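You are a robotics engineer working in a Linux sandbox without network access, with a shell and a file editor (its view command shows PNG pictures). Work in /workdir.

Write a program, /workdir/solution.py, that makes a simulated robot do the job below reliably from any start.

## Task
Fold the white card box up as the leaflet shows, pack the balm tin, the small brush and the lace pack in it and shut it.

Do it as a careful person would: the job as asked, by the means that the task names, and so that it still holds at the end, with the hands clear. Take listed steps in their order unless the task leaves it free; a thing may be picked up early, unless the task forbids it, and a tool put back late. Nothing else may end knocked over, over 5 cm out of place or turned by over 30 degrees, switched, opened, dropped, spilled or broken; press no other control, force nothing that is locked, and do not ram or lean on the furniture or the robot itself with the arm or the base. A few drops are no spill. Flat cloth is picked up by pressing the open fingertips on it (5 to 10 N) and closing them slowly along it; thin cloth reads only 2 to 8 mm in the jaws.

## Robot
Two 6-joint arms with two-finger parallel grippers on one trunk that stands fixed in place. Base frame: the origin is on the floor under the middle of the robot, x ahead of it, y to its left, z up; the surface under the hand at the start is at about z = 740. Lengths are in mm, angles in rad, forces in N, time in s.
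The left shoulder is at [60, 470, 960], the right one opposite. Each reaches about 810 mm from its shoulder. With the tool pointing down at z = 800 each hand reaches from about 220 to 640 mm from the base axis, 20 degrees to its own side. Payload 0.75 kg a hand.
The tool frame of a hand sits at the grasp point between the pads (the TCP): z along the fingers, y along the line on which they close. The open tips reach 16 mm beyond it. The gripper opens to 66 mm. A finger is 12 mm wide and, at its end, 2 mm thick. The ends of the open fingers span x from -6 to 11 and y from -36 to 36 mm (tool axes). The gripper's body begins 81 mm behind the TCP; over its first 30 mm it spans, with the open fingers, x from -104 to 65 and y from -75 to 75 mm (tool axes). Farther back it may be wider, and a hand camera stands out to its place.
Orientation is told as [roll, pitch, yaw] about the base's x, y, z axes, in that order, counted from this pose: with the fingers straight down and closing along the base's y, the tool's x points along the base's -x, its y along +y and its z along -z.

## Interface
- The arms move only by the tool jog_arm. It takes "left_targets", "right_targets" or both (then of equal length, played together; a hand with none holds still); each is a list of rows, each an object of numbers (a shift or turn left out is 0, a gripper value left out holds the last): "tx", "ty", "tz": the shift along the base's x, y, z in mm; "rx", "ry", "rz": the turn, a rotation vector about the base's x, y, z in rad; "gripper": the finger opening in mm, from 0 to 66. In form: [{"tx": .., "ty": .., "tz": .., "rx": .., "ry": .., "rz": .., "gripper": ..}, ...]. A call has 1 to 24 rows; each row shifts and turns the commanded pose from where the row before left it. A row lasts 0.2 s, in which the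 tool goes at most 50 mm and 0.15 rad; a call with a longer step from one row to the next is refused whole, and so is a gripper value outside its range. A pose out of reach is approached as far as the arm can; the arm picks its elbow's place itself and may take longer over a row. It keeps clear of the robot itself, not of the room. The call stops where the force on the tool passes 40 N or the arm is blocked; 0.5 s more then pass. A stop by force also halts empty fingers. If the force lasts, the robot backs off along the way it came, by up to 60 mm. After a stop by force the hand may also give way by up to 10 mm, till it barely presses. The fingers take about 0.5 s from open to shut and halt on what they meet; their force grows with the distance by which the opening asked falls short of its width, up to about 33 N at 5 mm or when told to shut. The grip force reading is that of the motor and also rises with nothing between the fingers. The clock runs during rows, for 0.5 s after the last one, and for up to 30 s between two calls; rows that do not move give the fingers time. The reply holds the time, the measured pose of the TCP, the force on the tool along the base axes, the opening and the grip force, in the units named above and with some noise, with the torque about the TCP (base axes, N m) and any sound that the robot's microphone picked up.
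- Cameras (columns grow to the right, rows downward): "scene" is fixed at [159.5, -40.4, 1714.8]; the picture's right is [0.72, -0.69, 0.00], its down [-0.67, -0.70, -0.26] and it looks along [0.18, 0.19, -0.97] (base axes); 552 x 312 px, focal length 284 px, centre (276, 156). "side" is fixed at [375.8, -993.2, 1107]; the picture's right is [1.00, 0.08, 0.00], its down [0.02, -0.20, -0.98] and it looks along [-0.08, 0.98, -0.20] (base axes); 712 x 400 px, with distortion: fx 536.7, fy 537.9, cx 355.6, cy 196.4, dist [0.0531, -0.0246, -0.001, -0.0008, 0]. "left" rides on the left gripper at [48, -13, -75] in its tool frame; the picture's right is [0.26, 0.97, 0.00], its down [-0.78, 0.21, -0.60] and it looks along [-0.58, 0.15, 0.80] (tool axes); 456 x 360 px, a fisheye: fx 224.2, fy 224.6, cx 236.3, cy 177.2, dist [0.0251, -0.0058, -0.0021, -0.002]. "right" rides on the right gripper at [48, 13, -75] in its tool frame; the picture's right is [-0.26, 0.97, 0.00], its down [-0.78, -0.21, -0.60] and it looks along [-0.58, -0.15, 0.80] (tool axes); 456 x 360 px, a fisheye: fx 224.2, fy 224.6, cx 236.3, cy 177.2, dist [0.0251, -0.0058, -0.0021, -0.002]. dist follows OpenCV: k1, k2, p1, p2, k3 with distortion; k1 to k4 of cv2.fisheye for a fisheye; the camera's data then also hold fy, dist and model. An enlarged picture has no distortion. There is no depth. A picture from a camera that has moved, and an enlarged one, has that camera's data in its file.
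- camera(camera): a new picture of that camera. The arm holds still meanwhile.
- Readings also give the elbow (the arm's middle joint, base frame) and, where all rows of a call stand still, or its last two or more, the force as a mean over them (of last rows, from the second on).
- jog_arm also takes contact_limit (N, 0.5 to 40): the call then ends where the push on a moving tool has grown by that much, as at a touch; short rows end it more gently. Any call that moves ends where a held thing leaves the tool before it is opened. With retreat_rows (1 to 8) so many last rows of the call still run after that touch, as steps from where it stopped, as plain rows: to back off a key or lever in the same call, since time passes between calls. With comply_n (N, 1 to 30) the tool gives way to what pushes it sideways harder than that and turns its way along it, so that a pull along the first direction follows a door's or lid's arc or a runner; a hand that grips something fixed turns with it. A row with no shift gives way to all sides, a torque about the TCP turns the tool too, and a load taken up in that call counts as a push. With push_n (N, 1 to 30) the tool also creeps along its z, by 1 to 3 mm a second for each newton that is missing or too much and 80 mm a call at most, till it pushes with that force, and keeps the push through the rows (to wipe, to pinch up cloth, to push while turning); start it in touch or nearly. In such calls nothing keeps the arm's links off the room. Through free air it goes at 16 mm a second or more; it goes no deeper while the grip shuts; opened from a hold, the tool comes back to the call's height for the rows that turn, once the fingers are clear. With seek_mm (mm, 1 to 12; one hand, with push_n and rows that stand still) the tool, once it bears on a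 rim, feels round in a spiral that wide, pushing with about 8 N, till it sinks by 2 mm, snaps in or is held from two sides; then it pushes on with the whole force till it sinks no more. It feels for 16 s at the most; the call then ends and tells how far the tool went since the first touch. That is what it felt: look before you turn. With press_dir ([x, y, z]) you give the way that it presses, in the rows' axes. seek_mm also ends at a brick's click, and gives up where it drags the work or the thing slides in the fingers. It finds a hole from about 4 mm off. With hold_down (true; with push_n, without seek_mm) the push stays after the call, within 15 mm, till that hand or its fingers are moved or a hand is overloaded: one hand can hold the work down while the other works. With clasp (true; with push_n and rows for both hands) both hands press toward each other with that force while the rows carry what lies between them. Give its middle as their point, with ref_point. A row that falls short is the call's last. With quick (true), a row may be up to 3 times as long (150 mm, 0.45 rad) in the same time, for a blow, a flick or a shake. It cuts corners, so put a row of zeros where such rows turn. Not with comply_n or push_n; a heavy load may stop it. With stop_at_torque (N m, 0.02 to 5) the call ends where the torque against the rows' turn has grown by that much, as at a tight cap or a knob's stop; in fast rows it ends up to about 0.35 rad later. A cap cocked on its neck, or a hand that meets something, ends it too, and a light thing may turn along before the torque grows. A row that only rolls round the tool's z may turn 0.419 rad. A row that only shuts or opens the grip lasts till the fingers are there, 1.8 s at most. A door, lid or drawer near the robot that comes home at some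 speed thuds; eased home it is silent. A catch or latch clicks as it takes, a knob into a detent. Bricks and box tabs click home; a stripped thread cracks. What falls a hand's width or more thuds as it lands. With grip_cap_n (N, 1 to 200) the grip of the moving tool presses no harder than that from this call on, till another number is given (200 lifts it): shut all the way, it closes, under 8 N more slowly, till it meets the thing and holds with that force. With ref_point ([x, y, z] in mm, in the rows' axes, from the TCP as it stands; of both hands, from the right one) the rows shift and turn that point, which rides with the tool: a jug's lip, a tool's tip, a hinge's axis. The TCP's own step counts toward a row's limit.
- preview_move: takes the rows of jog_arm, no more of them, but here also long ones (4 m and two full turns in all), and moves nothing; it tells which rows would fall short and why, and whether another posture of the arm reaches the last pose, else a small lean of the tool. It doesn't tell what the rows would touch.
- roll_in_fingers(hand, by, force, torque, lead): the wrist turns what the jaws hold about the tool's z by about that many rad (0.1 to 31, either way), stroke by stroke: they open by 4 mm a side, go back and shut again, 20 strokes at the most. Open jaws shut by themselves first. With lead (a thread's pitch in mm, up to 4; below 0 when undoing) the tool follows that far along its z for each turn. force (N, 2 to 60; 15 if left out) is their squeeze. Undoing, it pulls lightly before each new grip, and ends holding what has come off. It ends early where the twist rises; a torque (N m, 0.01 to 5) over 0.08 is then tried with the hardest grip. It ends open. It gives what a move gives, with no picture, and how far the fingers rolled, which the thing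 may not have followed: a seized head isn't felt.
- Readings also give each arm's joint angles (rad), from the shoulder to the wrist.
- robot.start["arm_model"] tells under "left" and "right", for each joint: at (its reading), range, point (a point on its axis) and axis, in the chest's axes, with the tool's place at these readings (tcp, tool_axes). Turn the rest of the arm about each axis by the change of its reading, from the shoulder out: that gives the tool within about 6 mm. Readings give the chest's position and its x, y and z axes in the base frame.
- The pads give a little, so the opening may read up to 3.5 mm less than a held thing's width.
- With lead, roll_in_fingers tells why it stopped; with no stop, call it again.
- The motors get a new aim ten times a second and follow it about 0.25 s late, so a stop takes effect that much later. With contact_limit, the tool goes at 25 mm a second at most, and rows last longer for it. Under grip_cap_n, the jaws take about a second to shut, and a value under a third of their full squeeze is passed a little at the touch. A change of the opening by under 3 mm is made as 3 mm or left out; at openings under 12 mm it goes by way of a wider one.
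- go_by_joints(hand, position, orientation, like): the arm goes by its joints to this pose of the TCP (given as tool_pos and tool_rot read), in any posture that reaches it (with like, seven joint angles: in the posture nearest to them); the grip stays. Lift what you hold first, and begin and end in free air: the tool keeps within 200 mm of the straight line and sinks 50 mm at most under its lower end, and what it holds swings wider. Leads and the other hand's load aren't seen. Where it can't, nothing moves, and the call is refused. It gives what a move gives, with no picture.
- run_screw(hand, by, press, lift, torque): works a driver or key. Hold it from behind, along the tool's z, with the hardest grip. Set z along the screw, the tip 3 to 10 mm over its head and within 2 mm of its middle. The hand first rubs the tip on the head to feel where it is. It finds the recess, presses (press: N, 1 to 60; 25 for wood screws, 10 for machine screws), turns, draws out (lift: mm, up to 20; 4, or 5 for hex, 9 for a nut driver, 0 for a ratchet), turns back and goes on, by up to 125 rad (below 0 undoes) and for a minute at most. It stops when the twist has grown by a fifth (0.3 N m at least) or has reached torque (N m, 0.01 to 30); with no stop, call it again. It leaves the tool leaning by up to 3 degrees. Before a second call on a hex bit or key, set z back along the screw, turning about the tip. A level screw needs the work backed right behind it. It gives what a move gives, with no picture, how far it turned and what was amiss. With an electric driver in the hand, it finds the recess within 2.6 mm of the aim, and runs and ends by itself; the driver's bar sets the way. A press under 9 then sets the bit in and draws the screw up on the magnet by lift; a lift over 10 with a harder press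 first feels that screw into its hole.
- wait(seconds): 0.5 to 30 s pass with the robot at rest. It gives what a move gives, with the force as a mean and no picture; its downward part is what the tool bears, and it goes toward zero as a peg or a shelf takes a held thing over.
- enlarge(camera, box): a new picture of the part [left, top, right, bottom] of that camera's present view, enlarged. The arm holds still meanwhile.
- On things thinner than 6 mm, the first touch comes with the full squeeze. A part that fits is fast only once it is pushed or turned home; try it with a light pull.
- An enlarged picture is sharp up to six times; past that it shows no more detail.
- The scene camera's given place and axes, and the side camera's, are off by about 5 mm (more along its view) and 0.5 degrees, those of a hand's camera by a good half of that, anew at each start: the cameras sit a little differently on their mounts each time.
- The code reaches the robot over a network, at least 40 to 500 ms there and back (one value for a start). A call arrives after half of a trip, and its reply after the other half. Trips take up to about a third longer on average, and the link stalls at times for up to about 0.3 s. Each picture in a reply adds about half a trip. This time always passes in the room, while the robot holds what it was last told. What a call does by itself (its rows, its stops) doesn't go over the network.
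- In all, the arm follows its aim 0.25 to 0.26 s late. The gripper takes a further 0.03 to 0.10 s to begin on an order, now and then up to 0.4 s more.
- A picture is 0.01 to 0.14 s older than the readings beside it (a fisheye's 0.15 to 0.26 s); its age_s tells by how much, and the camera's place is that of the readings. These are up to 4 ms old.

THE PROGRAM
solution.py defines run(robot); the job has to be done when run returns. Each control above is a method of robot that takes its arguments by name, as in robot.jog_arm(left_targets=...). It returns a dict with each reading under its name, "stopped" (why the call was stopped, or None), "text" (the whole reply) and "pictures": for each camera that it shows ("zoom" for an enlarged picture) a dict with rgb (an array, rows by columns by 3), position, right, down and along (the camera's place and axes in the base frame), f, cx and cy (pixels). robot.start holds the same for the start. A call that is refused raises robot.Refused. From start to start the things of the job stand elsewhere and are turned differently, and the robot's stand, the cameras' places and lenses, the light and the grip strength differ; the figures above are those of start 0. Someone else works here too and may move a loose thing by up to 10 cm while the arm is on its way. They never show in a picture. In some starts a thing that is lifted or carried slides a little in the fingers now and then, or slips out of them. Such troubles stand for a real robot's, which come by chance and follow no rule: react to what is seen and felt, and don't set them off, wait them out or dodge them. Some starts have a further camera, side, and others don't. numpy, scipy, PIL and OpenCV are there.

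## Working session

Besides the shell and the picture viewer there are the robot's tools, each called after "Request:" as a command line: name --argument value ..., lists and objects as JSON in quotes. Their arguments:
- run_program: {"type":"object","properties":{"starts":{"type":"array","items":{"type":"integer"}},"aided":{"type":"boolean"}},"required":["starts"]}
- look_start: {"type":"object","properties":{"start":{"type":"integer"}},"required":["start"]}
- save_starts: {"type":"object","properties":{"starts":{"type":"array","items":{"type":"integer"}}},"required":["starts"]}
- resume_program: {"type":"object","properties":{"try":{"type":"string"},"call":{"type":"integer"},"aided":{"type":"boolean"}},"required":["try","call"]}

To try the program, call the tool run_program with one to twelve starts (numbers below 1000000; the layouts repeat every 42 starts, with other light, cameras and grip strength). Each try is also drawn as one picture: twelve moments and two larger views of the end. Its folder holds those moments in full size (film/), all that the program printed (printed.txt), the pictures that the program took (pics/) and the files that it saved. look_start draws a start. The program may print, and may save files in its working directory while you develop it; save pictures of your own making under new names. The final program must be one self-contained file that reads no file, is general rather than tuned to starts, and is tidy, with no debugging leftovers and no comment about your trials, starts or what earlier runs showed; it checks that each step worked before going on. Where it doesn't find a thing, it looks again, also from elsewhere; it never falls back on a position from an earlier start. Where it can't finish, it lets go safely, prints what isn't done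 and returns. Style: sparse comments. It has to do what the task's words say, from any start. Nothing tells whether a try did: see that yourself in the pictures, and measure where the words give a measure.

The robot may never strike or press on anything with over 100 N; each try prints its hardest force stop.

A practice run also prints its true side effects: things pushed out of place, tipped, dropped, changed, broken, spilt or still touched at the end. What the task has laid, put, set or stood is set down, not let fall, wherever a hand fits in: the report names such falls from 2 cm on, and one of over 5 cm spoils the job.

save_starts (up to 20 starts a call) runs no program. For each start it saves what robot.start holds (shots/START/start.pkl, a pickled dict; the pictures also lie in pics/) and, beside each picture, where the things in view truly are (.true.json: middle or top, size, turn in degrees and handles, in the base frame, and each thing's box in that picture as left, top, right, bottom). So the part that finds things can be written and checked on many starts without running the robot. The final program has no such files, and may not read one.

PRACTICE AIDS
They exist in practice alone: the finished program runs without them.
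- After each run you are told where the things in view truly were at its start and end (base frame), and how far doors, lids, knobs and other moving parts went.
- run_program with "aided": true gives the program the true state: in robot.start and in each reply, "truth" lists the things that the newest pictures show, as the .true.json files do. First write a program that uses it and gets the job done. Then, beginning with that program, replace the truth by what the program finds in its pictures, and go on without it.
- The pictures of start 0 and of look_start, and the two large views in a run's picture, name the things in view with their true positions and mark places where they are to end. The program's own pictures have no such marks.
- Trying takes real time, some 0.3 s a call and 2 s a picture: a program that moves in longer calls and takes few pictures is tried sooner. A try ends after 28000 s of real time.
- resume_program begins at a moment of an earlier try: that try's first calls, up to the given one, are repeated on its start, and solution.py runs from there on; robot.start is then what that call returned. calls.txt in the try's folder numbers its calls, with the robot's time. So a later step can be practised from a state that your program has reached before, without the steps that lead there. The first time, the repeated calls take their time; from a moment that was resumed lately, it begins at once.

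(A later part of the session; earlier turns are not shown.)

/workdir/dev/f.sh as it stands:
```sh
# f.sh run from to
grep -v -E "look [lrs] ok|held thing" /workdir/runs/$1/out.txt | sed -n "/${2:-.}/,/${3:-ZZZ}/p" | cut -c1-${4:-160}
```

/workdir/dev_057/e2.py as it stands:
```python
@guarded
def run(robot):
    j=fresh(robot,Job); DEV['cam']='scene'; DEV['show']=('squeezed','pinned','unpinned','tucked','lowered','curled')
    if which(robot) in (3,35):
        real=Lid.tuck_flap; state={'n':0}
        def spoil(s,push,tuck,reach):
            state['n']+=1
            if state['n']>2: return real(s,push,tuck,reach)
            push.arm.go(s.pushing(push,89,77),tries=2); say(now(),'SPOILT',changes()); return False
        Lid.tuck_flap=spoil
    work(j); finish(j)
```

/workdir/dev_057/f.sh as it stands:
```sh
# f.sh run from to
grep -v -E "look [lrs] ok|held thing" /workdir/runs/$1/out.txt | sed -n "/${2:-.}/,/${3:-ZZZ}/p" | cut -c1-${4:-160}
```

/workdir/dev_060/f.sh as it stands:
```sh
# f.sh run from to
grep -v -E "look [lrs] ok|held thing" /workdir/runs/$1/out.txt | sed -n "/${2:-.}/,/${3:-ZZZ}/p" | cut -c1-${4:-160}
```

```bash
cd /workdir/dev; for s in 25 26 31; do echo == $s; sh f.sh 061_start$s "MARK stood" "MARK packed" 110; done; sh f.sh 061_start25 . "MARK room"; sh f.sh 061_start29 . "MARK room"; sed -n '1,/^class Bench/p' p38_bench.py
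```

```text
== 25
MARK stood 1674
#1677 small brush cost 1.2
#1718 small brush [-21.7 -18.4  11.5] 0.0
#1721 lace pack cost 7.0
#1770 lace pack [-32.5  26.4  10.5] 181.0
#1773 balm tin cost 3.5
#1804 spot balm  r q0.27 622 -348 -8 err -58 14 52
#1808 spot balm  s q0.00 666 -260 -8 err -14 102 52
#1854 balm tin [49.7 15.9 11.5] 163.0
MARK packed 1857
== 26
MARK stood 1640
#1643 small brush cost 2.7
#1692 look s BAD 52/522 err 30 13 12 bearR 81/89?2
#1693 small brush [  8.4 -15.6  11.5] -167.0
#1696 lace pack cost 1.4
#1734 lace pack [-29.7  24.4  10.5] 181.0
#1737 balm tin cost 1.7
#1773 balm tin [45.   9.6 21.5] -148.0
#1776 shift (342 -9 -12) (320 75 0) 9.5
#1789 small brush cost 10.3
#1797 spot small r q0.29 344 7 98 err 29 -31 87
#1801 spot small s q0.30 348 -4 0 err 33 -42 -11
#1811 STOP 1 (left hand): the force on the tool 
#1813 STOP 1 (left hand): the force on the tool 
#1861 LOST small brush
#1866 small brush [-12.3  -5.4  11.5] -174.0
MARK packed 1869
== 31
MARK stood 1717
#1720 small brush cost 2.8
#1765 small brush [-26.3 -23.4  11.5] 0.0
#1768 lace pack cost 5.0
#1806 lace pack [-32.2  24.3  10.5] 1.0
#1808 spot lace  s q0.28 338 65 174 err -27 22 0
#1809 spot lace  s q0.32 354 -8 174 err -11 -51 0
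#1810 spot lace  s q0.32 459 202 172 err 94 159 -2
#1817 balm tin cost 5.1
#1873 balm tin [46.3 15.6 11.5] 120.0
#1875 spot lace  s q0.28 338 65 172 err -26 25 -1
#1876 spot lace  s q0.32 365 -12 178 err 1 -52 5
#1877 spot lace  s q0.32 354 212 174 err -10 172 1
#1884 spot balm  s q0.29 471 -5 -8 err 31 -25 60
#1885 spot balm  s q0.30 344 44 -8 err -96 24 60
#1886 spot balm  s q0.34 749 -125 -8 err 309 -145 60
MARK packed 1892
MARK cal 48
MARK room 192
#257 shift (418 271 28) (410 345 28) 26.4
#306 shift (415 347 28) (380 300 -27) 3.2
sideL #196 -0 16 27 34 33 66 65 80 84 #376 f1 p0.0 (396 261 27) (381 299 -28)
MARK sideL 376
#466 shift (344 318 -28) (380 240 0) 3.5
#551 STOP 2 (left hand): the force on the tool 
#560 look l BAD 42/185 err 40 -2 3
#579 STOP 2 (left hand): the force on the tool 
#589 look l BAD 46/183 err 34 -1 3
#592 shift (300 257 -9) (380 300 -27) 4.1
sideR #379 0 1 21 32 39 40 62 74 75 75 74 79 81 #662 f0 p0.5 (381 299 -28) (372 303 -28)
MARK sideR 662
#673 STOP 1 (left hand): the force on the tool 
wingL #667 0 19 36 77 98 #759 f0 p0.0 (372 303 -28) (392 296 -29)
MARK wingL 759
#759 shift (392 296 -29) (365 300 -27) 3.0
#777 look l BAD 79/149 err 4 0 -1
#906 shift (329 287 -10) (365 300 -27) 3.1
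wingR #777 -0 21 33 35 40 41 41 59 78 94 #1009 f0 p0.0 (363 302 -26) (362 296 -22)
MARK wingR 1009
flap #1013 -0 19 27 33 38 65 #1136 f1 p0.0 (363 297 -23) (338 244 -22)
MARK flap 1136
inner #1140 0 13 18 28 34 45 59 #1280 f0 p0.0 (339 243 -22) (353 291 -22)
MARK inner 1280
#1283 bent 83 80 97 95 64 57 [] inner=56 flap=65 sideR=80 wingR=94 sideL=83 fearL=-4 bearL=-6 wingL=96 | 351 291 742 -22 0
#1286 shift (353 291 -22) (365 -15 0) 7.9
#1323 look r BAD 40/73 err -1 6 -0
#1323 ear fearR 0 est -0 true 0 12.0 0.0  | 368 -19 741 1 0
#1338 ear fearR 1 est 47 true 47 12.0 0.0 sideR=77 fearR=47 | 368 -20 741 1 0
#1356 ear fearR 2 est 89 true 88 12.0 0.0 fearR=88 | 369 -20 741 1 0
MARK fearR 1357
#1363 look l BAD 85/201 err 4 -12 -0
#1380 ear fearL 0 est -6 true -4 12.0 0.0  | 366 -13 741 1 0
#1393 ear fearL 1 est 48 true 47 12.0 0.0 fearL=47 | 367 -14 741 1 0
#1407 ear fearL 2 est 88 true 87 12.0 0.0 sideL=79 fearL=87 | 367 -15 741 1 0
MARK fearL 1408
#1414 look r BAD 0/188 err 6 -10 -1
#1428 ear bearL 0 est -6 true -6 -0.0 1.0  | 362 -2 741 2 0
#1444 ear bearL 1 est 53 true 52 -0.0 1.0 sideL=84 bearL=52 | 363 -1 741 2 0
#1458 ear bearL 2 est 87 true 87 -0.0 1.0 sideL=80 bearL=87 | 363 -1 742 2 0
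MARK bearL 1459
#1481 look l BAD 80/165 err -1 -4 0
#1481 ear bearR 0 est 0 true 0 -24.0 0.0  | 364 2 741 1 0
#1494 ear bearR 1 est 50 true 50 -24.0 0.0 sideR=79 bearR=50 | 365 3 741 1 0
#1511 ear bearR 2 est 87 true 88 -24.0 0.0 bearR=88 | 365 3 741 1 0
MARK bearR 1512
MARK ears 1521
#1540 look r BAD 69/127 err -3 6 -1
#1540 front est -0 57  | 366 -8 741 2 0
#1553 front est 42 26 front=42 inner=26 | 367 -9 741 2 0
#1582 squeezed [ 57.8 -66.3  21.6] w15.2 g10 Fz12 | front=90 top=42 inner=124 sideR=87 sideL=87 fearL=90 | 369 -10 741 1 0
#1608 TEXT ['heard: click, click']
MARK front 1626
#1669 curled [  1.5 226.3  74.1] w2.0 g21 Fz4 | top=85 inner=94 back=24 lid=14 flap=125 sideR=89 sideL=89 | 370 -3 756 -1 12
#1674 stood 26 13 58 flap=64 | 368 -8 741 -1 0
MARK stood 1674
#1677 small brush cost 1.2
#1718 small brush [-21.7 -18.4  11.5] 0.0
#1721 lace pack cost 7.0
#1770 lace pack [-32.5  26.4  10.5] 181.0
#1773 balm tin cost 3.5
#1804 spot balm  r q0.27 622 -348 -8 err -58 14 52
#1808 spot balm  s q0.00 666 -260 -8 err -14 102 52
#1854 balm tin [49.7 15.9 11.5] 163.0
MARK packed 1857
#1867 pinned [ -1.7 -67.2  23.3] w8.6 g21 Fz3 | lid=12 bearL=82 | 366 -11 741 -1 0
#1876 upright [ 1.4 72.  75. ] w55.4 g0 Fz4 | back=90 lid=26 bearL=90 | 367 -11 741 -1 0
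#1884 rolled [ -0.4 -61.1  48.4] w33.5 g0 Fz2 | top=83 inner=96 | 367 -11 741 -1 0
#1886 backed [ -0.1 -63.2  44.7] w24.6 g0 Fz3 | bearR=90 | 367 -10 741 -1 0
#1891 pushed [ 0.3 57.5 57.5] w55.8 g1 Fz6 | lid=54 | 367 -10 741 -1 0
#1896 unpinned [-0.5 56.6 57. ] w55.4 g0 Fz5 |  | 366 -12 741 -1 0
#1903 tucked [  1.9 -50.9  84.3] w0.0 g17 Fz3 | lid=64 flap=111 | 366 -12 741 -1 0
#1914 left, beyond 0.00 Fz 6 lid=80 flap=97 | 368 -13 741 -1 0
#1928 look s BAD 117/515 err 2 3 -0 back 54/89?10 lid 18/92?9 flap 60/88?10 fearR 81/90?1 bearL 82/90?1
#1932 lid seen 91 ?0.7 lid=92 flap=88 | 366 -15 741 -1 0
#1935 front strip 0.00
END front=89 top=83 inner=96 back=89 lid=92 flap=88 sideR=89 fearR=90 bearR=90 wingR=93 sideL=89 fearL=90 bearL=90 wingL=96 | 366 -15 741 -1 0 [-31.4  25.5  10.
MARK cal 48
#160 spot lace  r q0.38 454 -17 98 err 22 35 85
#163 spot lace  s q0.45 460 -42 12 err 28 10 -1
MARK room 220
#248 STOP 1 (left hand): the force on the tool 
#252 STOP 1 (left hand): the force on the tool 
#264 shift (510 228 -8) (410 195 -8) 3.1
#307 STOP 2 (left hand): the force on the tool 
sideL #224 0 1 17 15 25 31 69 80 80 #419 f1 p-0.5 (483 243 -4) (465 168 -12)
MARK sideL 419
#419 shift (465 168 -12) (410 210 0) 3.1
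#458 STOP 1 (left hand): the force on the tool 
sideR #439 0 1 18 26 34 61 74 76 79 79 79 #707 f1 p0.0 (408 212 0) (345 234 -9)
MARK sideR 707
#707 shift (345 234 -9) (380 270 -36) 2.4
wingL #725 -0 4/1 21 38 78 95 #847 f0 p0.5 (378 270 -36) (432 251 -40)
MARK wingL 847
#847 shift (432 251 -40) (380 300 -36) 2.9
wingR #867 -0 18 25 33 43 67 87 89 #1067 f0 p0.0 (379 299 -36) (351 293 -21)
MARK wingR 1067
#1158 shift (329 233 -19) (335 225 -9) 2.1
flap #1071 -0 0 18 28 37 36 61 #1203 f1 p0.0 (352 293 -21) (334 224 -9)
MARK flap 1203
#1296 shift (336 267 -8) (350 270 -18) 2.0
inner #1207 0 15 26 31 44 44 56 #1338 f0 p0.0 (334 224 -9) (349 270 -18)
MARK inner 1338
#1341 bent 80 77 93 90 60 56 [] inner=54 flap=61 sideR=77 wingR=90 sideL=80 wingL=93 | 351 266 742 -19 0
#1344 shift (349 270 -19) (365 0 0) 8.2
#1379 ear fearR 0 est -0 true -1 12.0 0.0  | 367 -6 741 1 0
#1393 ear fearR 1 est 49 true 48 12.0 0.0 sideR=75 fearR=48 | 368 -7 741 1 0
#1411 ear fearR 2 est 89 true 88 12.0 0.0 fearR=88 | 368 -8 741 1 0
MARK fearR 1412
#1418 look l BAD 53/143 err 2 -2 1
#1436 ear fearL 0 est -0 true -0 12.0 0.0  | 368 -4 741 1 0
#1449 ear fearL 1 est 45 true 44 12.0 0.0 fearL=44 | 369 -5 741 1 0
#1463 ear fearL 2 est 88 true 87 12.0 0.0 sideL=77 fearL=87 | 369 -5 741 1 0
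MARK fearL 1464
#1470 look r BAD 3/161 err 4 -1 1
#1484 ear bearL 0 est 0 true -0 -0.0 1.0  | 367 6 741 1 0
#1499 ear bearL 1 est 48 true 46 -0.0 1.0 sideL=81 bearL=46 | 368 7 741 1 0
#1514 ear bearL 2 est 89 true 88 -0.0 1.0 sideL=76 bearL=88 | 368 7 741 1 0
MARK bearL 1515
#1536 ear bearR 0 est -2 true -1 -24.0 0.0  | 369 9 741 1 0
#1549 ear bearR 1 est 48 true 48 -24.0 0.0 sideR=78 bearR=48 | 369 10 741 1 0
#1562 ear bearR 2 est 85 true 87 -24.0 0.0 bearR=87 | 370 11 741 1 0
#1578 ear bearR 3 est 90 true 92 -24.0 0.0 bearR=92 | 370 11 741 1 0
MARK bearR 1579
MARK ears 1588
#1607 front est 0 49 fearL=85 | 368 1 741 1 0
#1624 look r BAD 83/139 err -4 8 -1
#1624 front est 40 25 front=42 inner=22 fearL=87 | 372 1 741 2 0
#1651 squeezed [ 54.6 -70.7  17.3] w8.6 g15 Fz10 | front=91 top=57 inner=122 sideR=88 fearR=90 sideL=88 fearL=90 | 370 0 742 2 0
#1677 TEXT ['heard: click, click']
MARK front 1695
#1738 curled [  0.5 226.2  74.6] w1.8 g33 Fz3 | top=86 inner=94 back=24 lid=7 flap=127 | 370 6 751 0 8
#1743 stood 24 4 62 flap=65 | 371 0 741 0 0
MARK stood 1743
#1746 small brush cost 1.4
#1789 small brush [-28.  -22.   11.5] -178.0
#1792 lace pack cost 9.0
#1838 lace pack [-28.   22.   10.5] -180.0
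#1840 spot lace  s q0.45 344 27 2 err 1 5 2
#1841 balm tin cost 3.7
#1881 balm tin [48.  11.  11.5] 128.0
#1883 spot lace  s q0.42 344 26 2 err 1 4 2
MARK packed 1884
#1895 pinned [ -0.7 -68.   23.7] w8.3 g33 Fz7 |  | 370 -2 741 0 0
#1906 upright [ 1.5 71.5 74.7] w54.7 g0 Fz2 | back=91 lid=22 bearL=90 | 370 -2 741 0 0
#1915 rolled [  1.7 -61.1  50.6] w34.6 g0 Fz2 | top=83 inner=96 | 370 -2 741 0 0
#1918 backed [ -2.  -63.2  43.4] w24.8 g0 Fz3 | lid=24 | 370 -1 741 0 0
#1923 pushed [-0.7 56.8 57.2] w54.7 g1 Fz5 | lid=53 | 370 -1 741 0 0
#1928 unpinned [-0.6 56.6 56.9] w54.7 g0 Fz5 |  | 370 -1 741 0 0
#1935 tucked [  1.5 -50.8  83.6] w0.0 g26 Fz2 | lid=63 flap=112 | 370 -1 741 0 0
#1945 left, beyond 0.00 Fz 4 back=88 lid=86 flap=92 | 370 -1 741 0 0
#1959 look s BAD 134/333 err 2 6 2 back 54/87?10 lid 18/93?9 flap 60/87?10 fearR 80/90?1 fearL 80/90?1
#1959 look s BAD 136/338 err 2 6 2 back 54/87?10 lid 18/93?9 flap 60/87?10 fearR 80/90?1 fearL 80/90?1
#1959 lid seen 36 ?2.8 lid=93 flap=87 sideR=90 bearR=89 sideL=89 | 369 -3 741 -1 0
#1969 pinned [  0.4 -64.6  42.1] w24.5 g0 Fz2 |  | 369 -3 741 -1 0
#1977 upright [ 1.3 76.2 57.7] w21.6 g0 Fz2 |  | 369 -3 741 -1 0
#1978 backed [ -0.2 -64.1  42. ] w24.5 g0 Fz2 |  | 369 -3 741 -1 0
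#1982 pushed [ 0.4 56.7 57.5] w55.4 g0 Fz3 |  | 369 -3 741 -1 0
#1987 unpinned [ 0.6 56.2 57.7] w55.4 g0 Fz2 |  | 369 -3 741 -1 0
#1993 tucked [  0.3 -49.5  83. ] w0.0 g26 Fz1 |  | 369 -4 741 -1 0
#2004 left, beyond 0.00 Fz 2  | 369 -5 741 -1 0
#2018 look s BAD 132/353 err 5 6 1 back 54/88?10 lid 18/94?9 flap 60/86?10 fearR 80/90?1 fearL 80/90?1
#2022 lid seen 91 ?0.8  | 368 -5 741 -1 0
#2025 front strip 0.00
END front=90 top=83 inner=96 back=88 lid=94 flap=86 sideR=90 fearR=90 bearR=90 wingR=89 sideL=90 fearL=90 bearL=90 wingL=93 | 368 -5 741 -1 0 [-26.4  25.5  10.5
# name: length, width and height; then the length, width, bottom and top of what stands out in a picture
THINGS = {"lace pack": ((85, 36, 19), (85, 36, 0, 19)), "small brush": ((100, 32, 20), (95, 28, 8, 19)),
          "balm tin": ((52, 52, 20), (52, 52, 0, 20))}


def outline_of(name, length, width):
    if name == "balm tin":
        return np.array([(np.cos(a), np.sin(a)) for a in np.arange(20) * np.pi / 10]) * length / 2
    return np.array([(-1, -1), (1, -1), (1, 1), (-1, 1)]) * vec(length, width) / 2


def footprint(name, pose):
    return apply(pose, np.pad(outline_of(name, *THINGS[name][0][:2]), ((0, 0), (0, 1))))


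def card_polygons(pose, angles):
    return [apply(pose @ F, [(*p, 0) for p in PANELS[n][3]]) for n, F in zip(NAMES, panel_frames(angles))]


def ramp(x, none, full):
    return ((x - none) / (full - none)).clip(0, 1)


class Patch:
    """A picture laid flat on the table's plane, with what stands out from the ground's colour."""

    def __init__(self, view, camera, low, high, cell):
        self.eye, self.low, self.cell = camera[:3, 3], vec(*low), cell
        self.xy = np.stack(np.meshgrid(*[np.arange(a, b, cell) for a, b in zip(low, high)], indexing="ij"), -1)
        uv = view.pixel(apply(inv(camera), np.dstack([self.xy, np.full(self.xy.shape[:2], TABLE)])))
        colour = sample(view.colour, uv)
        self.known = view.inside(uv, 1) & (sample(view.fingers(), uv) == 0)
        self.grey = colour.mean(-1)
        self.hue = np.log(colour + 6) @ np.array([[-1, -0.5], [0, 1], [1, -0.5]])

    def mask(self, polygons, grow=0.0):
        """The cells that these solids hide."""
        out = np.zeros(self.known.shape, np.uint8)
        for P in polygons:
            flat = self.eye[:2] + (P[:, :2] - self.eye[:2]) * (self.eye[2] - TABLE) / (self.eye[2] - P[:, 2:]).clip(5)
            cv2.fillConvexPoly(out, cv2.convexHull(np.round((flat - self.low)[:, ::-1] / self.cell * 16).astype(np.int32)), 1, shift=4)
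        return cv2.dilate(out, disc(grow / self.cell)) > 0

    def on_table(self, ground):
        """Takes the wood's colour from the given cells; notes what speaks for each thing within and against it around."""
        cool, green = np.moveaxis(self.hue - np.median(self.hue[ground & self.known], 0), -1, 0)
        level = cv2.morphologyEx(cv2.blur(self.grey, (3, 3)), cv2.MORPH_CLOSE, disc(26 / self.cell))
        dark, blue = ramp(self.grey / (level + 1), 0.82, 0.52), ramp(cool, 0.47, 0.57) * (green < 0.04)
        tinted = ramp(np.hypot(np.where(cool > 0, cool, cool / 2), green), 0.13, 0.27)
        self.green, self.busy = ramp(green, 0.1, 0.2) * (cool > 0.2), np.maximum(tinted, dark)
        self.cues = {"lace pack": (blue, tinted), "balm tin": (self.busy * (1 - blue), self.busy),
                     "small brush": (np.maximum(dark * (1 - blue) * (1 - self.green), ramp(cool, -0.13, -0.23)), self.busy)}

    def on_card(self, ground):
        """The same inside the box, where shade tells nothing."""
        cool, green = np.moveaxis(cv2.blur(self.hue, (3, 3)) - np.median(self.hue[ground & self.known], 0), -1, 0)
        rim = ramp(self.grey / (cv2.morphologyEx(self.grey, cv2.MORPH_OPEN, disc(4 / self.cell)) + 1), 1.15, 1.3)
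        blue, warm = ramp(cool, 0.22, 0.36), ramp(cool, -0.14, -0.26)
        tin = np.maximum(ramp(cv2.blur(green, (5, 5)), 0.03, 0.07), rim) * (1 - blue) * (1 - warm)
        self.cues = {"lace pack": (blue, blue), "small brush": (warm, warm), "balm tin": (tin, tin)}

    def solid(self, name, pose):
        length, width, bottom, top = THINGS[name][1]
        return apply(pose, [(*p, z) for p in outline_of(name, length, width) for z in (bottom, top)])

    def match(self, name, near, yaws, reach):
        """The best place for a thing's outline within reach of a point, and how well it fits there (up to 1)."""
        fill, round_it = self.cues[name]
        fill = cv2.morphologyEx(fill.astype(np.float32), cv2.MORPH_CLOSE, disc(3.5 / self.cell))
        fill, round_it = np.where(self.known, fill, 0.4), np.where(self.known, round_it, 0.15)
        i, j = np.round((near[:2] - self.low) / self.cell).astype(int)
        half, best = int(75 / self.cell), (-np.inf,)
        for yaw in yaws[:1] if name == "balm tin" else yaws:
            shape = [self.solid(name, planar(*self.xy[i, j], yaw))]
            inner, outer = (np.pad(self.mask(shape, grow), half)[i:i + 2 * half + 1, j:j + 2 * half + 1] for grow in (0, 7))
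            ring = outer & ~inner
            score = cv2.filter2D(fill, -1, inner / inner.sum()) - cv2.filter2D(round_it, -1, ring / ring.sum())
            score[np.linalg.norm(self.xy - near[:2], axis=-1) > reach] = -1
            best = max(best, (score.max(), *self.xy[np.unravel_index(score.argmax(), score.shape)], yaw))
        return planar(*best[1:]), best[0]

    def find(self, name, near, reach):
        pose, _ = self.match(name, near, np.arange(0, 180, 10.0), reach)
        return self.match(name, pose[:3, 3], yaw_of(pose) + np.arange(-8, 8.1, 2), 12)


class Bench:
```

```bash
cd /workdir/dev; ls -la; wc -l p*.py; cat mk.sh; cat e2.py; cat t_dev.py
```

```text
total 368
drwxr-xr-x  3 agent agent  4096 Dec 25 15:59 .
drwxr-xr-x 11 agent agent  4096 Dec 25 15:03 ..
-rw-r--r--  1 agent agent  1048 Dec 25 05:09 d1.py
-rw-r--r--  1 agent agent   904 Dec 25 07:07 d10.py
-rw-r--r--  1 agent agent   533 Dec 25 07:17 d11.py
-rw-r--r--  1 agent agent  1340 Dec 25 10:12 d12.py
-rw-r--r--  1 agent agent  1241 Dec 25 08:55 d13.py
-rw-r--r--  1 agent agent  1036 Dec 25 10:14 d14.py
-rw-r--r--  1 agent agent   562 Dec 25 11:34 d15.py
-rw-r--r--  1 agent agent  1014 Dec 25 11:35 d16.py
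-rw-r--r--  1 agent agent  1164 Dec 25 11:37 d17.py
-rw-r--r--  1 agent agent   716 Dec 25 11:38 d18.py
-rw-r--r--  1 agent agent   621 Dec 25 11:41 d19.py
-rw-r--r--  1 agent agent  1524 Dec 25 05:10 d2.py
-rw-r--r--  1 agent agent   483 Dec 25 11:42 d20.py
-rw-r--r--  1 agent agent  1235 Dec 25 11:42 d21.py
-rw-r--r--  1 agent agent  1703 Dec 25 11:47 d22.py
-rw-r--r--  1 agent agent   562 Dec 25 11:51 d23.py
-rw-r--r--  1 agent agent   562 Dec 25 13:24 d24.py
-rw-r--r--  1 agent agent  1317 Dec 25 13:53 d25.py
-rw-r--r--  1 agent agent   587 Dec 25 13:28 d26.py
-rw-r--r--  1 agent agent   537 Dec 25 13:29 d27.py
-rw-r--r--  1 agent agent  1239 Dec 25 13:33 d28.py
-rw-r--r--  1 agent agent   804 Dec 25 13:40 d29.py
-rw-r--r--  1 agent agent   431 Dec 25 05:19 d3.py
-rw-r--r--  1 agent agent   893 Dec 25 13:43 d30.py
-rw-r--r--  1 agent agent   789 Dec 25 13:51 d31.py
-rw-r--r--  1 agent agent   447 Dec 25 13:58 d32.py
-rw-r--r--  1 agent agent   582 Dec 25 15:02 d33.py
-rw-r--r--  1 agent agent   723 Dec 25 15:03 d34.py
-rw-r--r--  1 agent agent   691 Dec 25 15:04 d35.py
-rw-r--r--  1 agent agent   915 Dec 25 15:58 d36.py
-rw-r--r--  1 agent agent   978 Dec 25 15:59 d37.py
-rw-r--r--  1 agent agent   406 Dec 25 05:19 d4.py
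-rw-r--r--  1 agent agent   763 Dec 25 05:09 d5.py
-rw-r--r--  1 agent agent  1751 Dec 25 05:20 d6.py
-rw-r--r--  1 agent agent  1072 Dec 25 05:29 d7.py
-rw-r--r--  1 agent agent  1353 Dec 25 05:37 d8.py
-rw-r--r--  1 agent agent   745 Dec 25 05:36 d9.py
-rw-r--r--  1 agent agent  1399 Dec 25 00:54 d_lay.py
-rw-r--r--  1 agent agent   947 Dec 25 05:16 e1.py
-rw-r--r--  1 agent agent   192 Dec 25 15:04 e2.py
-rw-r--r--  1 agent agent   895 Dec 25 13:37 e3.py
-rw-r--r--  1 agent agent   266 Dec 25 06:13 ed.py
-rw-r--r--  1 agent agent   136 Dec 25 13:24 f.sh
-rw-r--r--  1 agent agent    32 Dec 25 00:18 last.sh
-rw-r--r--  1 agent agent   772 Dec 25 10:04 lg.py
-rw-r--r--  1 agent agent   913 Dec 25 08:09 lib.py
-rw-r--r--  1 agent agent   154 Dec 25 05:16 mk.sh
-rw-r--r--  1 agent agent   725 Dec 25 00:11 mont.py
-rw-r--r--  1 agent agent   181 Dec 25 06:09 o.sh
drwxr-xr-x  3 agent agent  4096 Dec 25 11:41 old
-rw-r--r--  1 agent agent   789 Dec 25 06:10 ov.py
-rw-r--r--  1 agent agent  1607 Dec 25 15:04 p10_core.py
-rw-r--r--  1 agent agent  2356 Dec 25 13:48 p15_kin.py
-rw-r--r--  1 agent agent  6844 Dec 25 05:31 p20_blank.py
-rw-r--r--  1 agent agent  4658 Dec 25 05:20 p30_view.py
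-rw-r--r--  1 agent agent 11748 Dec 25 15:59 p35_track.py
-rw-r--r--  1 agent agent  7633 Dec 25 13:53 p38_bench.py
-rw-r--r--  1 agent agent  7323 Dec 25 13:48 p40_arm.py
-rw-r--r--  1 agent agent   907 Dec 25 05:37 p45_body.py
-rw-r--r--  1 agent agent 14266 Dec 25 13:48 p60_cell.py
-rw-r--r--  1 agent agent 14160 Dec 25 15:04 p64_things.py
-rw-r--r--  1 agent agent 10417 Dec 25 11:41 p70_fold.py
-rw-r--r--  1 agent agent  7245 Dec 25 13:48 p72_front.py
-rw-r--r--  1 agent agent 13299 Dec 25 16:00 p74_lid.py
-rw-r--r--  1 agent agent  6885 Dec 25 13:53 p90_job.py
-rw-r--r--  1 agent agent   878 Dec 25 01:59 pl.py
-rw-r--r--  1 agent agent   534 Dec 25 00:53 show.py
-rw-r--r--  1 agent agent  6195 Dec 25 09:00 t_dev.py
-rw-r--r--  1 agent agent   600 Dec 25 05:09 t_draw.py
-rw-r--r--  1 agent agent   863 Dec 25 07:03 tips.py
    87 p10_core.py
    45 p15_kin.py
   147 p20_blank.py
    96 p30_view.py
   208 p35_track.py
   134 p38_bench.py
   151 p40_arm.py
    23 p45_body.py
   296 p60_cell.py
   262 p64_things.py
   198 p70_fold.py
   146 p72_front.py
   273 p74_lid.py
   157 p90_job.py
    11 pl.py
  2234 total
cd /workdir/dev; cat p[0-9]*.py t_dev.py $1 > ../solution.py; python3 -m pyflakes ../solution.py 2>/dev/null | head; python3 -m py_compile ../solution.py
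@guarded
def run(robot):
    j=fresh(robot,Job); DEV['cam']='scene'; DEV['show']=('squeezed','pinned','upright','rolled','backed','pushed','unpinned','tucked','curled')
    work(j); finish(j)
import pickle, builtins, atexit, os, glob, traceback
np.set_printoptions(precision=1, suppress=True, linewidth=200)
LOG=[]; TRUE={'ang':{n:0.0 for n in HINGES},'things':{},'pose':np.eye(4),'tb':(0,0,0,0,0)}; DEV={'base':0}
_f=open('out.txt','w')
def say(*a): builtins.print(*a,file=_f,flush=True)
def save(): pickle.dump(LOG,open('log.pkl','wb'))
atexit.register(save)
SHORT={'white card box '+k:v for k,v in {'back wall':'back','lid':'lid','lid flap':'flap','front wall':'front','wall top':'top','inner wall':'inner','left side':'sideL','right side':'sideR','left front ear':'fearL','right front ear':'fearR','left back ear':'bearL','right back ear':'bearR','left lid wing':'wingL','right lid wing':'wingR'}.items()}
def now(): return f'#{len(LOG)-1}'
class Spy:
    def __init__(s,robot):
        s.r=robot; s.start=robot.start; s.Refused=robot.Refused; DEV.update(spy=s); s.take('start',{},robot.start)
    def take(s,name,k,rep):
        for t in rep.get('truth') or []:
            TRUE['things'][t['name']]=t
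            if t['name'] in SHORT: TRUE['ang'][SHORT[t['name']]]=t['now']
            if t['name']=='white card box': TRUE['pose']=frame(turn(EZ,t['yaw']),[*t['centre'][:2],741.5]); TRUE['tb']=(*t['centre'],t['yaw'],t['tilt'])
        LOG.append((name,dict({x:y for x,y in rep.items() if x!='text'},kw=k,pictures=rep.get('pictures',{}),true=dict(pose=TRUE.get('pose'),ang=dict(TRUE['ang']),tb=TRUE.get('tb')))))
        if rep.get('text') and 'heard' in rep['text']: say(now(),'TEXT',[l[:80] for l in rep['text'].split('\n') if 'heard' in l])
        if rep.get('stopped'): say(now(),'STOP',rep['stopped'][15:52])
        return rep
    def __getattr__(s,name): return lambda **k: s.take(name,k,getattr(s.r,name)(**k))
def which(robot):
    for f in glob.glob('/workdir/shots/*/start.pkl'):
        st=pickle.load(open(f,'rb'))
        if np.allclose(st['left_tool_pos'],robot.start['left_tool_pos'],atol=0.6) and np.allclose(st['right_tool_pos'],robot.start['right_tool_pos'],atol=0.6): return int(f.split('/')[-2])
def watch(P,half=55):
    c='side' if 'side' in DEV['spy'].start['pictures'] and DEV.get('cam')!='scene' else 'scene'
    v=View(DEV['spy'].start['pictures'][c]); u=v.project(np.array(P)); a=v.w/v.h; half*=0.6 if c=='scene' else 1
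    x=np.clip(u[0]-half*a,0,v.w-2*half*a); y=np.clip(u[1]-half,0,v.h-2*half)
    return DEV['spy'].enlarge(camera=c,box=[int(t) for t in (x,y,x+2*half*a,y+2*half)])
def changes():
    A=TRUE['ang']; last=DEV.setdefault('last',{}); ch={k:v for k,v in A.items() if abs(v-last.get(k,0))>1.5}; last.update(ch)
    return ' '.join(f'{k}={v:.0f}' for k,v in ch.items())+' | '+' '.join('%.0f'%x for x in TRUE['tb'])
def trace(tag,arm,K=None):
    pic=tag.split()[0] in DEV.get('show',())
    if not pic and tag.split()[0] not in DEV.get('tell',()): return
    if pic: watch(arm.pose[:3,3],DEV.get('half',55))
    T=inv(DEV['job'].box.pose if K is None else K)@arm.pose
    say(now(),tag,T[:3,3],'w%.1f g%.0f Fz%.0f'%(arm.width,arm.squeeze,arm.force[2]),'| '+changes() if pic else '')
_update=Tracker.update
def _logged(s,view,arm,*a,**k):
    before=s.x.copy(),s.cov.copy(); loose=[n for n in HINGES if s.doubt(n)>6]; ok=_update(s,view,arm,*a,**k); E=inv(TRUE['pose'])@s.pose
    LOG[-1][1]['fit']=(before,s.x.copy(),None if arm is None else (arm.hand,arm.joints,arm.lens,arm.mount))
    T=TRUE['ang']; aided=bool(TRUE['things'])
    bad=[f"{n} {s.angles[n]:.0f}/{T[n]:.0f}?{s.doubt(n):.0f}" for n in HINGES if aided and abs(s.angles[n]-T[n])>max(7,2.5*s.doubt(n))]
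    if not ok or DEV.get('looks') or (bad and bad!=DEV.get('bad')): say(now(),'look',arm.hand[0] if arm else 's','ok' if ok else 'BAD',f'{s.matched.sum()}/{s.visible.sum()}','err %.0f %.0f %.0f'%(*E[:2,3],yaw_of(E)) if aided else '',*bad)
    DEV['bad']=bad
    return ok
Tracker.update=_logged
def _state(s): return {k:v for k,v in s.__dict__.items() if k!='robot'}
class _P(pickle.Pickler):
    def persistent_id(s,o): return o.__name__ if isinstance(o,type) and globals().get(o.__name__) is o and o.__module__==Cell.__module__ else None
    def reducer_override(s,o):
        if type(o).__module__==Cell.__module__ and not isinstance(o,type) and hasattr(o,'__dict__') and not callable(o): return (object.__new__,(type(o),),_state(o))
        return NotImplemented
def mark(tag):
    n=DEV['base']+len(LOG)-1; say('MARK',tag,n)
    with open(f'mark_{tag}.pkl','wb') as f: _P(f).dump(dict(job=DEV['job'],call=n,true=TRUE,start=DEV['spy'].start))
def fresh(robot,cls):
    DEV['job']=job=cls(Spy(robot)); return job
def resume(robot,path):
    class U(pickle.Unpickler):
        def persistent_load(s,n): return globals()[n]
    d=U(open(glob.glob('/workdir/runs/'+path)[0],'rb')).load(); job=DEV['job']=d['job']; DEV['base']=d['call']; TRUE.update(d['true'])
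    job.robot=Spy(robot); job.robot.start=d['start']
    for a in job.arms: a.__dict__.setdefault("clicks",0); a.robot=job.robot; a.offsets=job.box.x[PART[a.hand]]
    job.__dict__.setdefault('cleared',dict(job.things))
    return job
def finish(j):
    j.robot.wait(seconds=5); watch(j.box.pose[:3,3],90); DEV.pop('last',None)
    if TRUE['things']: say('END',changes(),*[apply(inv(TRUE['pose']),TRUE['things'][n]['centre']) for n in THINGS if n in TRUE['things']])
def trace_thing(name,pose,fit,arm):
    t=TRUE['things'].get(name)
    if fit<0.55 or DEV.get('spots'): say(now(),'spot',name[:5],arm.hand[0] if arm else 's','q%.2f'%fit,'%.0f %.0f %.0f'%(*pose[:2,3],yaw_of(pose)),'err %.0f %.0f %.0f'%(*(pose[:2,3]-t['centre'][:2]),(yaw_of(pose)-t['yaw']+90)%180-90) if t else '')
def note_round(p,attempt):
    t=TRUE['ang'][p.name]; u=DEV.pop('used',None)
    DEV.setdefault('rounds',[now()]).append('%.0f'%p.angle+('/%.0f'%t if TRUE['things'] and abs(t-p.angle)>2.5 else '')+('%s'%(u,) if u else '').replace(' ',''))
    DEV.setdefault('from',p.cell.box.pose)
def end_rounds(p): say(p.name,*DEV.pop('rounds'),now(),'f%d p%.1f'%(p.move.flip,p.move.pitch),fmt(DEV.pop('from')),fmt(p.cell.box.pose))
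def fmt(T): return '(%.0f %.0f %.0f)'%(*T[:2,3],yaw_of(T))
def guarded(f):
    def run(robot):
        try: f(robot)
        except BaseException: say(traceback.format_exc()[-900:])
        save()
    return run
```

```bash
cd /workdir/dev; cat p10_core.py p15_kin.py p90_job.py
```

```text
from itertools import product

import numpy as np
import cv2
from scipy.optimize import least_squares
from scipy.spatial import cKDTree
from scipy.spatial.transform import Rotation

TABLE = 740.0
DOWN = np.diag([-1.0, 1.0, -1.0])
EX, EY, EZ = np.eye(3)


def vec(*a):
    return np.array(a, float)


def unit(v):
    return v / np.linalg.norm(v)


def unit_rows(v):
    return v / (np.linalg.norm(v, axis=-1, keepdims=True) + 1e-9)


def dots(a, b):
    return (a * b).sum(-1, keepdims=True)


def rot(v):
    return cv2.Rodrigues(np.asarray(v, float))[0]


def turn(axis, deg):
    return rot(np.radians(deg) * np.asarray(axis, float))


def log_rot(R):
    return Rotation.from_matrix(R).as_rotvec()


def frame(R=np.eye(3), p=(0, 0, 0)):
    T = np.eye(4)
    T[:3, :3], T[:3, 3] = R, p
    return T


def about(R, p):
    return frame(R, p - R @ p)


def apply(T, P):
    return np.asarray(P, float) @ T[:3, :3].T + T[:3, 3]


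inv = np.linalg.inv


def yaw_of(T):
    return np.degrees(np.arctan2(T[1, 0], T[0, 0]))


def planar(x, y, yaw, z=TABLE):
    return frame(turn(EZ, yaw), (x, y, z))


def between(A, B, share):
    R = rot(share * log_rot(B[:3, :3] @ A[:3, :3].T)) @ A[:3, :3]
    return frame(R, A[:3, 3] + share * (B[:3, 3] - A[:3, 3]))


def gap(A, B):
    return np.linalg.norm(B[:3, 3] - A[:3, 3]), np.degrees(np.linalg.norm(log_rot(B[:3, :3] @ A[:3, :3].T)))


def raised(T, by):
    return frame(p=by * EZ) @ T


def grid(*axes):
    return np.stack(np.meshgrid(*axes, indexing="ij"), -1).reshape(-1, len(axes))


class Stuck(Exception):
    """A step that can't be brought about."""


SHOULDER = {"left": vec(60, 470, 960), "right": vec(60, -470, 960)}
TRUNK = vec(165, 150, 920)
HANDED = {"left": -1.0, "right": 1.0}
JOINT_LOW = vec(-3.05, -1.81, 0.035, -3.05, -1.83, -3.05)
JOINT_HIGH = vec(3.05, 1.22, 3.10, 3.05, 2.19, 3.05)
UPPER_ARM, FOREARM, WRIST = vec(60, 0, 300), 300.0, 199.7
FLANGE = np.array([[0, 0, 1.0], [0, 1, 0], [-1, 0, 0]])
TIP = frame(p=(2.9, 0, 16))


def chain(hand, q):
    """The tool's frame, with each joint's axis and a point on it."""
    s = HANDED[hand]
    R, p, axes, points = np.eye(3), SHOULDER[hand], [], []
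    for axis, angle, link in ((s * EZ, q[0], 0 * EX), (EY, q[1], UPPER_ARM), (EY, q[2] - np.pi / 2, FOREARM * EX),
                              (s * EX, q[3], 0 * EX), (EY, q[4], WRIST * EX), (s * EX, q[5], 0 * EX)):
        axes.append(R @ axis)
        points.append(p)
        R = R @ rot(axis * angle)
        p = p + R @ link
    return frame(R @ FLANGE, p), np.array(axes), np.array(points)


def joints_for(hand, T):
    """Elbow-up joint angles for tool frames; the arm is stretched where one is out of reach."""
    s, upper = HANDED[hand], np.linalg.norm(UPPER_ARM)
    x, y, z = np.moveaxis(T[..., :3, 3] - WRIST * T[..., :3, 2] - SHOULDER[hand], -1, 0)
    d, swing = np.clip(np.sqrt(x * x + y * y + z * z), 60, upper + FOREARM - 0.01), np.arctan2(y, x)
    lean = np.arctan2(np.hypot(x, y), z) - np.arccos((upper ** 2 + d * d - FOREARM ** 2) / (2 * upper * d))
    bend = np.pi - np.arccos((upper ** 2 + FOREARM ** 2 - d * d) / (2 * upper * FOREARM))
    kink = np.arctan2(UPPER_ARM[0], UPPER_ARM[2])
    forearm = Rotation.from_euler("ZY", np.c_[np.ravel(swing), np.ravel(lean + bend) - np.pi / 2])
    M = forearm.inv().as_matrix().reshape(T[..., :3, :3].shape) @ T[..., :3, :3] @ FLANGE.T
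    return np.stack([s * swing, lean - kink, bend + kink, s * np.arctan2(M[..., 1, 0], -M[..., 2, 0]),
                     np.arccos(M[..., 0, 0].clip(-1, 1)), s * np.arctan2(M[..., 0, 1], M[..., 0, 2])], -1)


def nearest_wrist(q, near):
    """The same tool frame with the wrist turned the way that lies nearest to the given joint angles."""
    ways = [q.copy(), q * vec(1, 1, 1, 1, -1, 1) + vec(0, 0, 0, np.pi, 0, np.pi)]
    for way in ways:
        way[3::2] += 2 * np.pi * np.round((near[3::2] - way[3::2]) / (2 * np.pi))
    return min(ways, key=lambda way: abs(way - near).sum())


# panel: the angle at which it has to rest, and how far it is bent for that
BENDS = {"sideL": (81, 150), "sideR": (81, 150), "wingL": (88, 175), "wingR": (88, 175), "flap": (48, 120), "inner": (46, 110)}
WALLS_UP = {"sideL": 82, "sideR": 82, "wingL": 90, "wingR": 90, "flap": 55, "inner": 52}
EARS_IN = {**WALLS_UP, "fearL": 90, "fearR": 90, "bearL": 90, "bearR": 90}
STANDING = {**EARS_IN, **LOCKED, **AJAR}
EARS = ("fearR", "fearL", "bearL", "bearR")


class Job(Cell):
    def __init__(self, robot):
        super().__init__(robot)
        self.cleared = {}

    def note_things(self):
        self.bench.clutter([footprint(name, self.things[name]) for name in self.loose])

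    def ear_steps(self):
        return [Ear(self, name).ways({**WALLS_UP, **dict.fromkeys(EARS[:k], 90)}) for k, name in enumerate(EARS)]

    def front_steps(self):
        return [Front(self).ways(EARS_IN)]

    def make_room(self, stage):
        """Sets aside what lies where the box and the fingers will have to go from this stage on."""
        for name in THINGS:
            Carrier(self).search(name)
        if not self.cleared or max(gap(T, self.things[name])[0] for name, T in self.cleared.items()) > 25:
            self.bench.clutter([])
            ears, front = self.ear_steps(), self.front_steps()
            stages = ([([Pinch(self, name).ways() for name in BENDS], [], {"sideL": 61})]
                      + [([ears[k]], ears[k + 1:] + front, WALLS_UP) for k in range(4)] + [(front, [], WALLS_UP)])
            place, swept = self.box.pose, []
            for steps, later, angles in stages[stage:]:
                before, place = place, self.place_for(steps, later, angles, place)
                outline = card_points(angles if later else {}, 12) * 1.1
                swept += [apply(between(before, place, share), outline) for share in np.linspace(0, 1, 6)]
            swept.append(apply(place, grid((-80, -56, -32), (-225, -205), [0])))
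            Carrier(self).clear(np.vstack(swept))
            self.cleared = dict(self.things)
        self.note_things()

    def look_round(self):
        self.survey()
        self.calibrate(self.right)
        self.park(self.right)
        mark("cal")

    def bend(self, names):
        todo = [Pinch(self, name) for name in names]
        while todo:
            if not any(self.box.angles[name] > 60 for name in ("sideL", "sideR")):
                todo[:2] = sorted(todo[:2], key=lambda pinch: self.rank(pinch.ways(), self.box.pose[None]).min())
            pinch = todo.pop(0)
            wanted, peak = BENDS[pinch.name]
            reached = pinch.fold(wanted, peak, [other.ways() for other in todo])
            end_rounds(pinch)
            if reached < wanted - 15:
                raise Stuck(f"the panel {pinch.name} doesn't stay up")
            mark(pinch.name)

    def bend_panels(self):
        self.make_room(0)
        mark("room")
        low = list(BENDS)
        for _ in range(3):
            self.bend(low)
            self.box.shaken(BENDS, 5)
            self.overlook()
            low = [name for name, (wanted, _) in BENDS.items() if self.box.angles[name] < wanted - 16]
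            say(now(), "bent", *("%.0f" % self.box.angles[n] for n in BENDS), low, changes())
            if not low:
                return
        raise Stuck(f"the panel {low[0]} doesn't stay up")

    def turn_ears(self):
        self.make_room(1)
        for wanted in (86, 75):
            for k, name in enumerate(EARS):
                if self.box.angles[name] < wanted:
                    Ear(self, name).fold(86, self.ear_steps()[k + 1:] + self.front_steps())
                    mark(name)
            self.overlook()
        if min(self.box.angles[name] for name in EARS) < 55:
            raise Stuck("an ear doesn't stay in")

    def close_front(self):
        self.make_room(5)
        mark("ears")
        Front(self).fold()
        mark("front")

    def stand_lid(self):
        Lid(self).stand()
        mark("stood")

    def pack(self):
        carrier, fetched, stowed = Carrier(self), [], []
        for _ in range(16):
            for name in BERTHS:
                carrier.search(name)
            self.loose = [name for name in BERTHS if not carrier.is_packed(name, 6 * (stowed.count(name) > 1))]
            self.note_things()
            if not self.loose:
                mark("packed")
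                return
            name = self.loose[0]
            steps = {other: carrier.stowing(other) for other in self.loose}
            easy = [other for other, ways in steps.items() if min(move.price for _, move in ways) < 9]
            if name in easy:
                self.ready_for([steps[other] for other in easy], [Lid(self).shutting()] * 3, 7 * len(easy))
            say(now(), name, "cost %.1f" % self.rank(carrier.stowing(name), self.box.pose[None]).min())
            if self.rank(steps[name], self.box.pose[None]).min() > 13 and fetched.count(name) < 2:
                fetched.append(name)
                held = carrier.carry(name, lambda: carrier.aside(name, toward=self.box.pose[:2, 3]))
            else:
                stowed.append(name)
                held = carrier.carry(name, lambda: carrier.into_box(name))
            if not held and not carrier.search(name):
                raise Stuck(f"the {name} has slipped and can't be found")
            self.overlook()
            t = TRUE["things"].get(name); t and say(now(), name, apply(inv(TRUE["pose"]), t["centre"]), t["yaw"] - yaw_of(TRUE["pose"]))
        raise Stuck(f"the {self.loose[0]} doesn't lie in the box")

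    def shut_lid(self):
        Lid(self).close()

    def let_go(self):
        """Sets down what a hand still holds, and takes both hands out of the way."""
        for arm in self.arms:
            try:
                if arm.squeeze > 8 and arm.width > 12:
                    arm.press(8, 200)
                arm.grip(min(66, arm.width + 14))
                arm.play([arm.pose @ frame(p=-50 * EZ)])
                self.park(arm)
            except (Stuck, self.robot.Refused) as trouble:
                print(f"The {arm.hand} hand isn't clear: {trouble}")


STEPS = ((Job.look_round, "find the blank and the things"), (Job.bend_panels, "fold up the side walls"),
         (Job.turn_ears, "turn the ears in"), (Job.close_front, "lock the front wall"), (Job.stand_lid, "raise the lid"),
         (Job.pack, "pack the tin, the brush and the laces"), (Job.shut_lid, "shut the box"))


def work(job, first=0):
    for k, (step, _) in list(enumerate(STEPS))[first:]:
        try:
            step(job)
        except (Stuck, job.robot.Refused) as trouble:
            say(now(), "STUCK", trouble)
            job.let_go()
            print(f"Stopped: {trouble}. Not done: {'; '.join(what for _, what in STEPS[k:])}.")
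            return
    job.park(*job.arms)
    print("The box is folded, packed and shut.")
```

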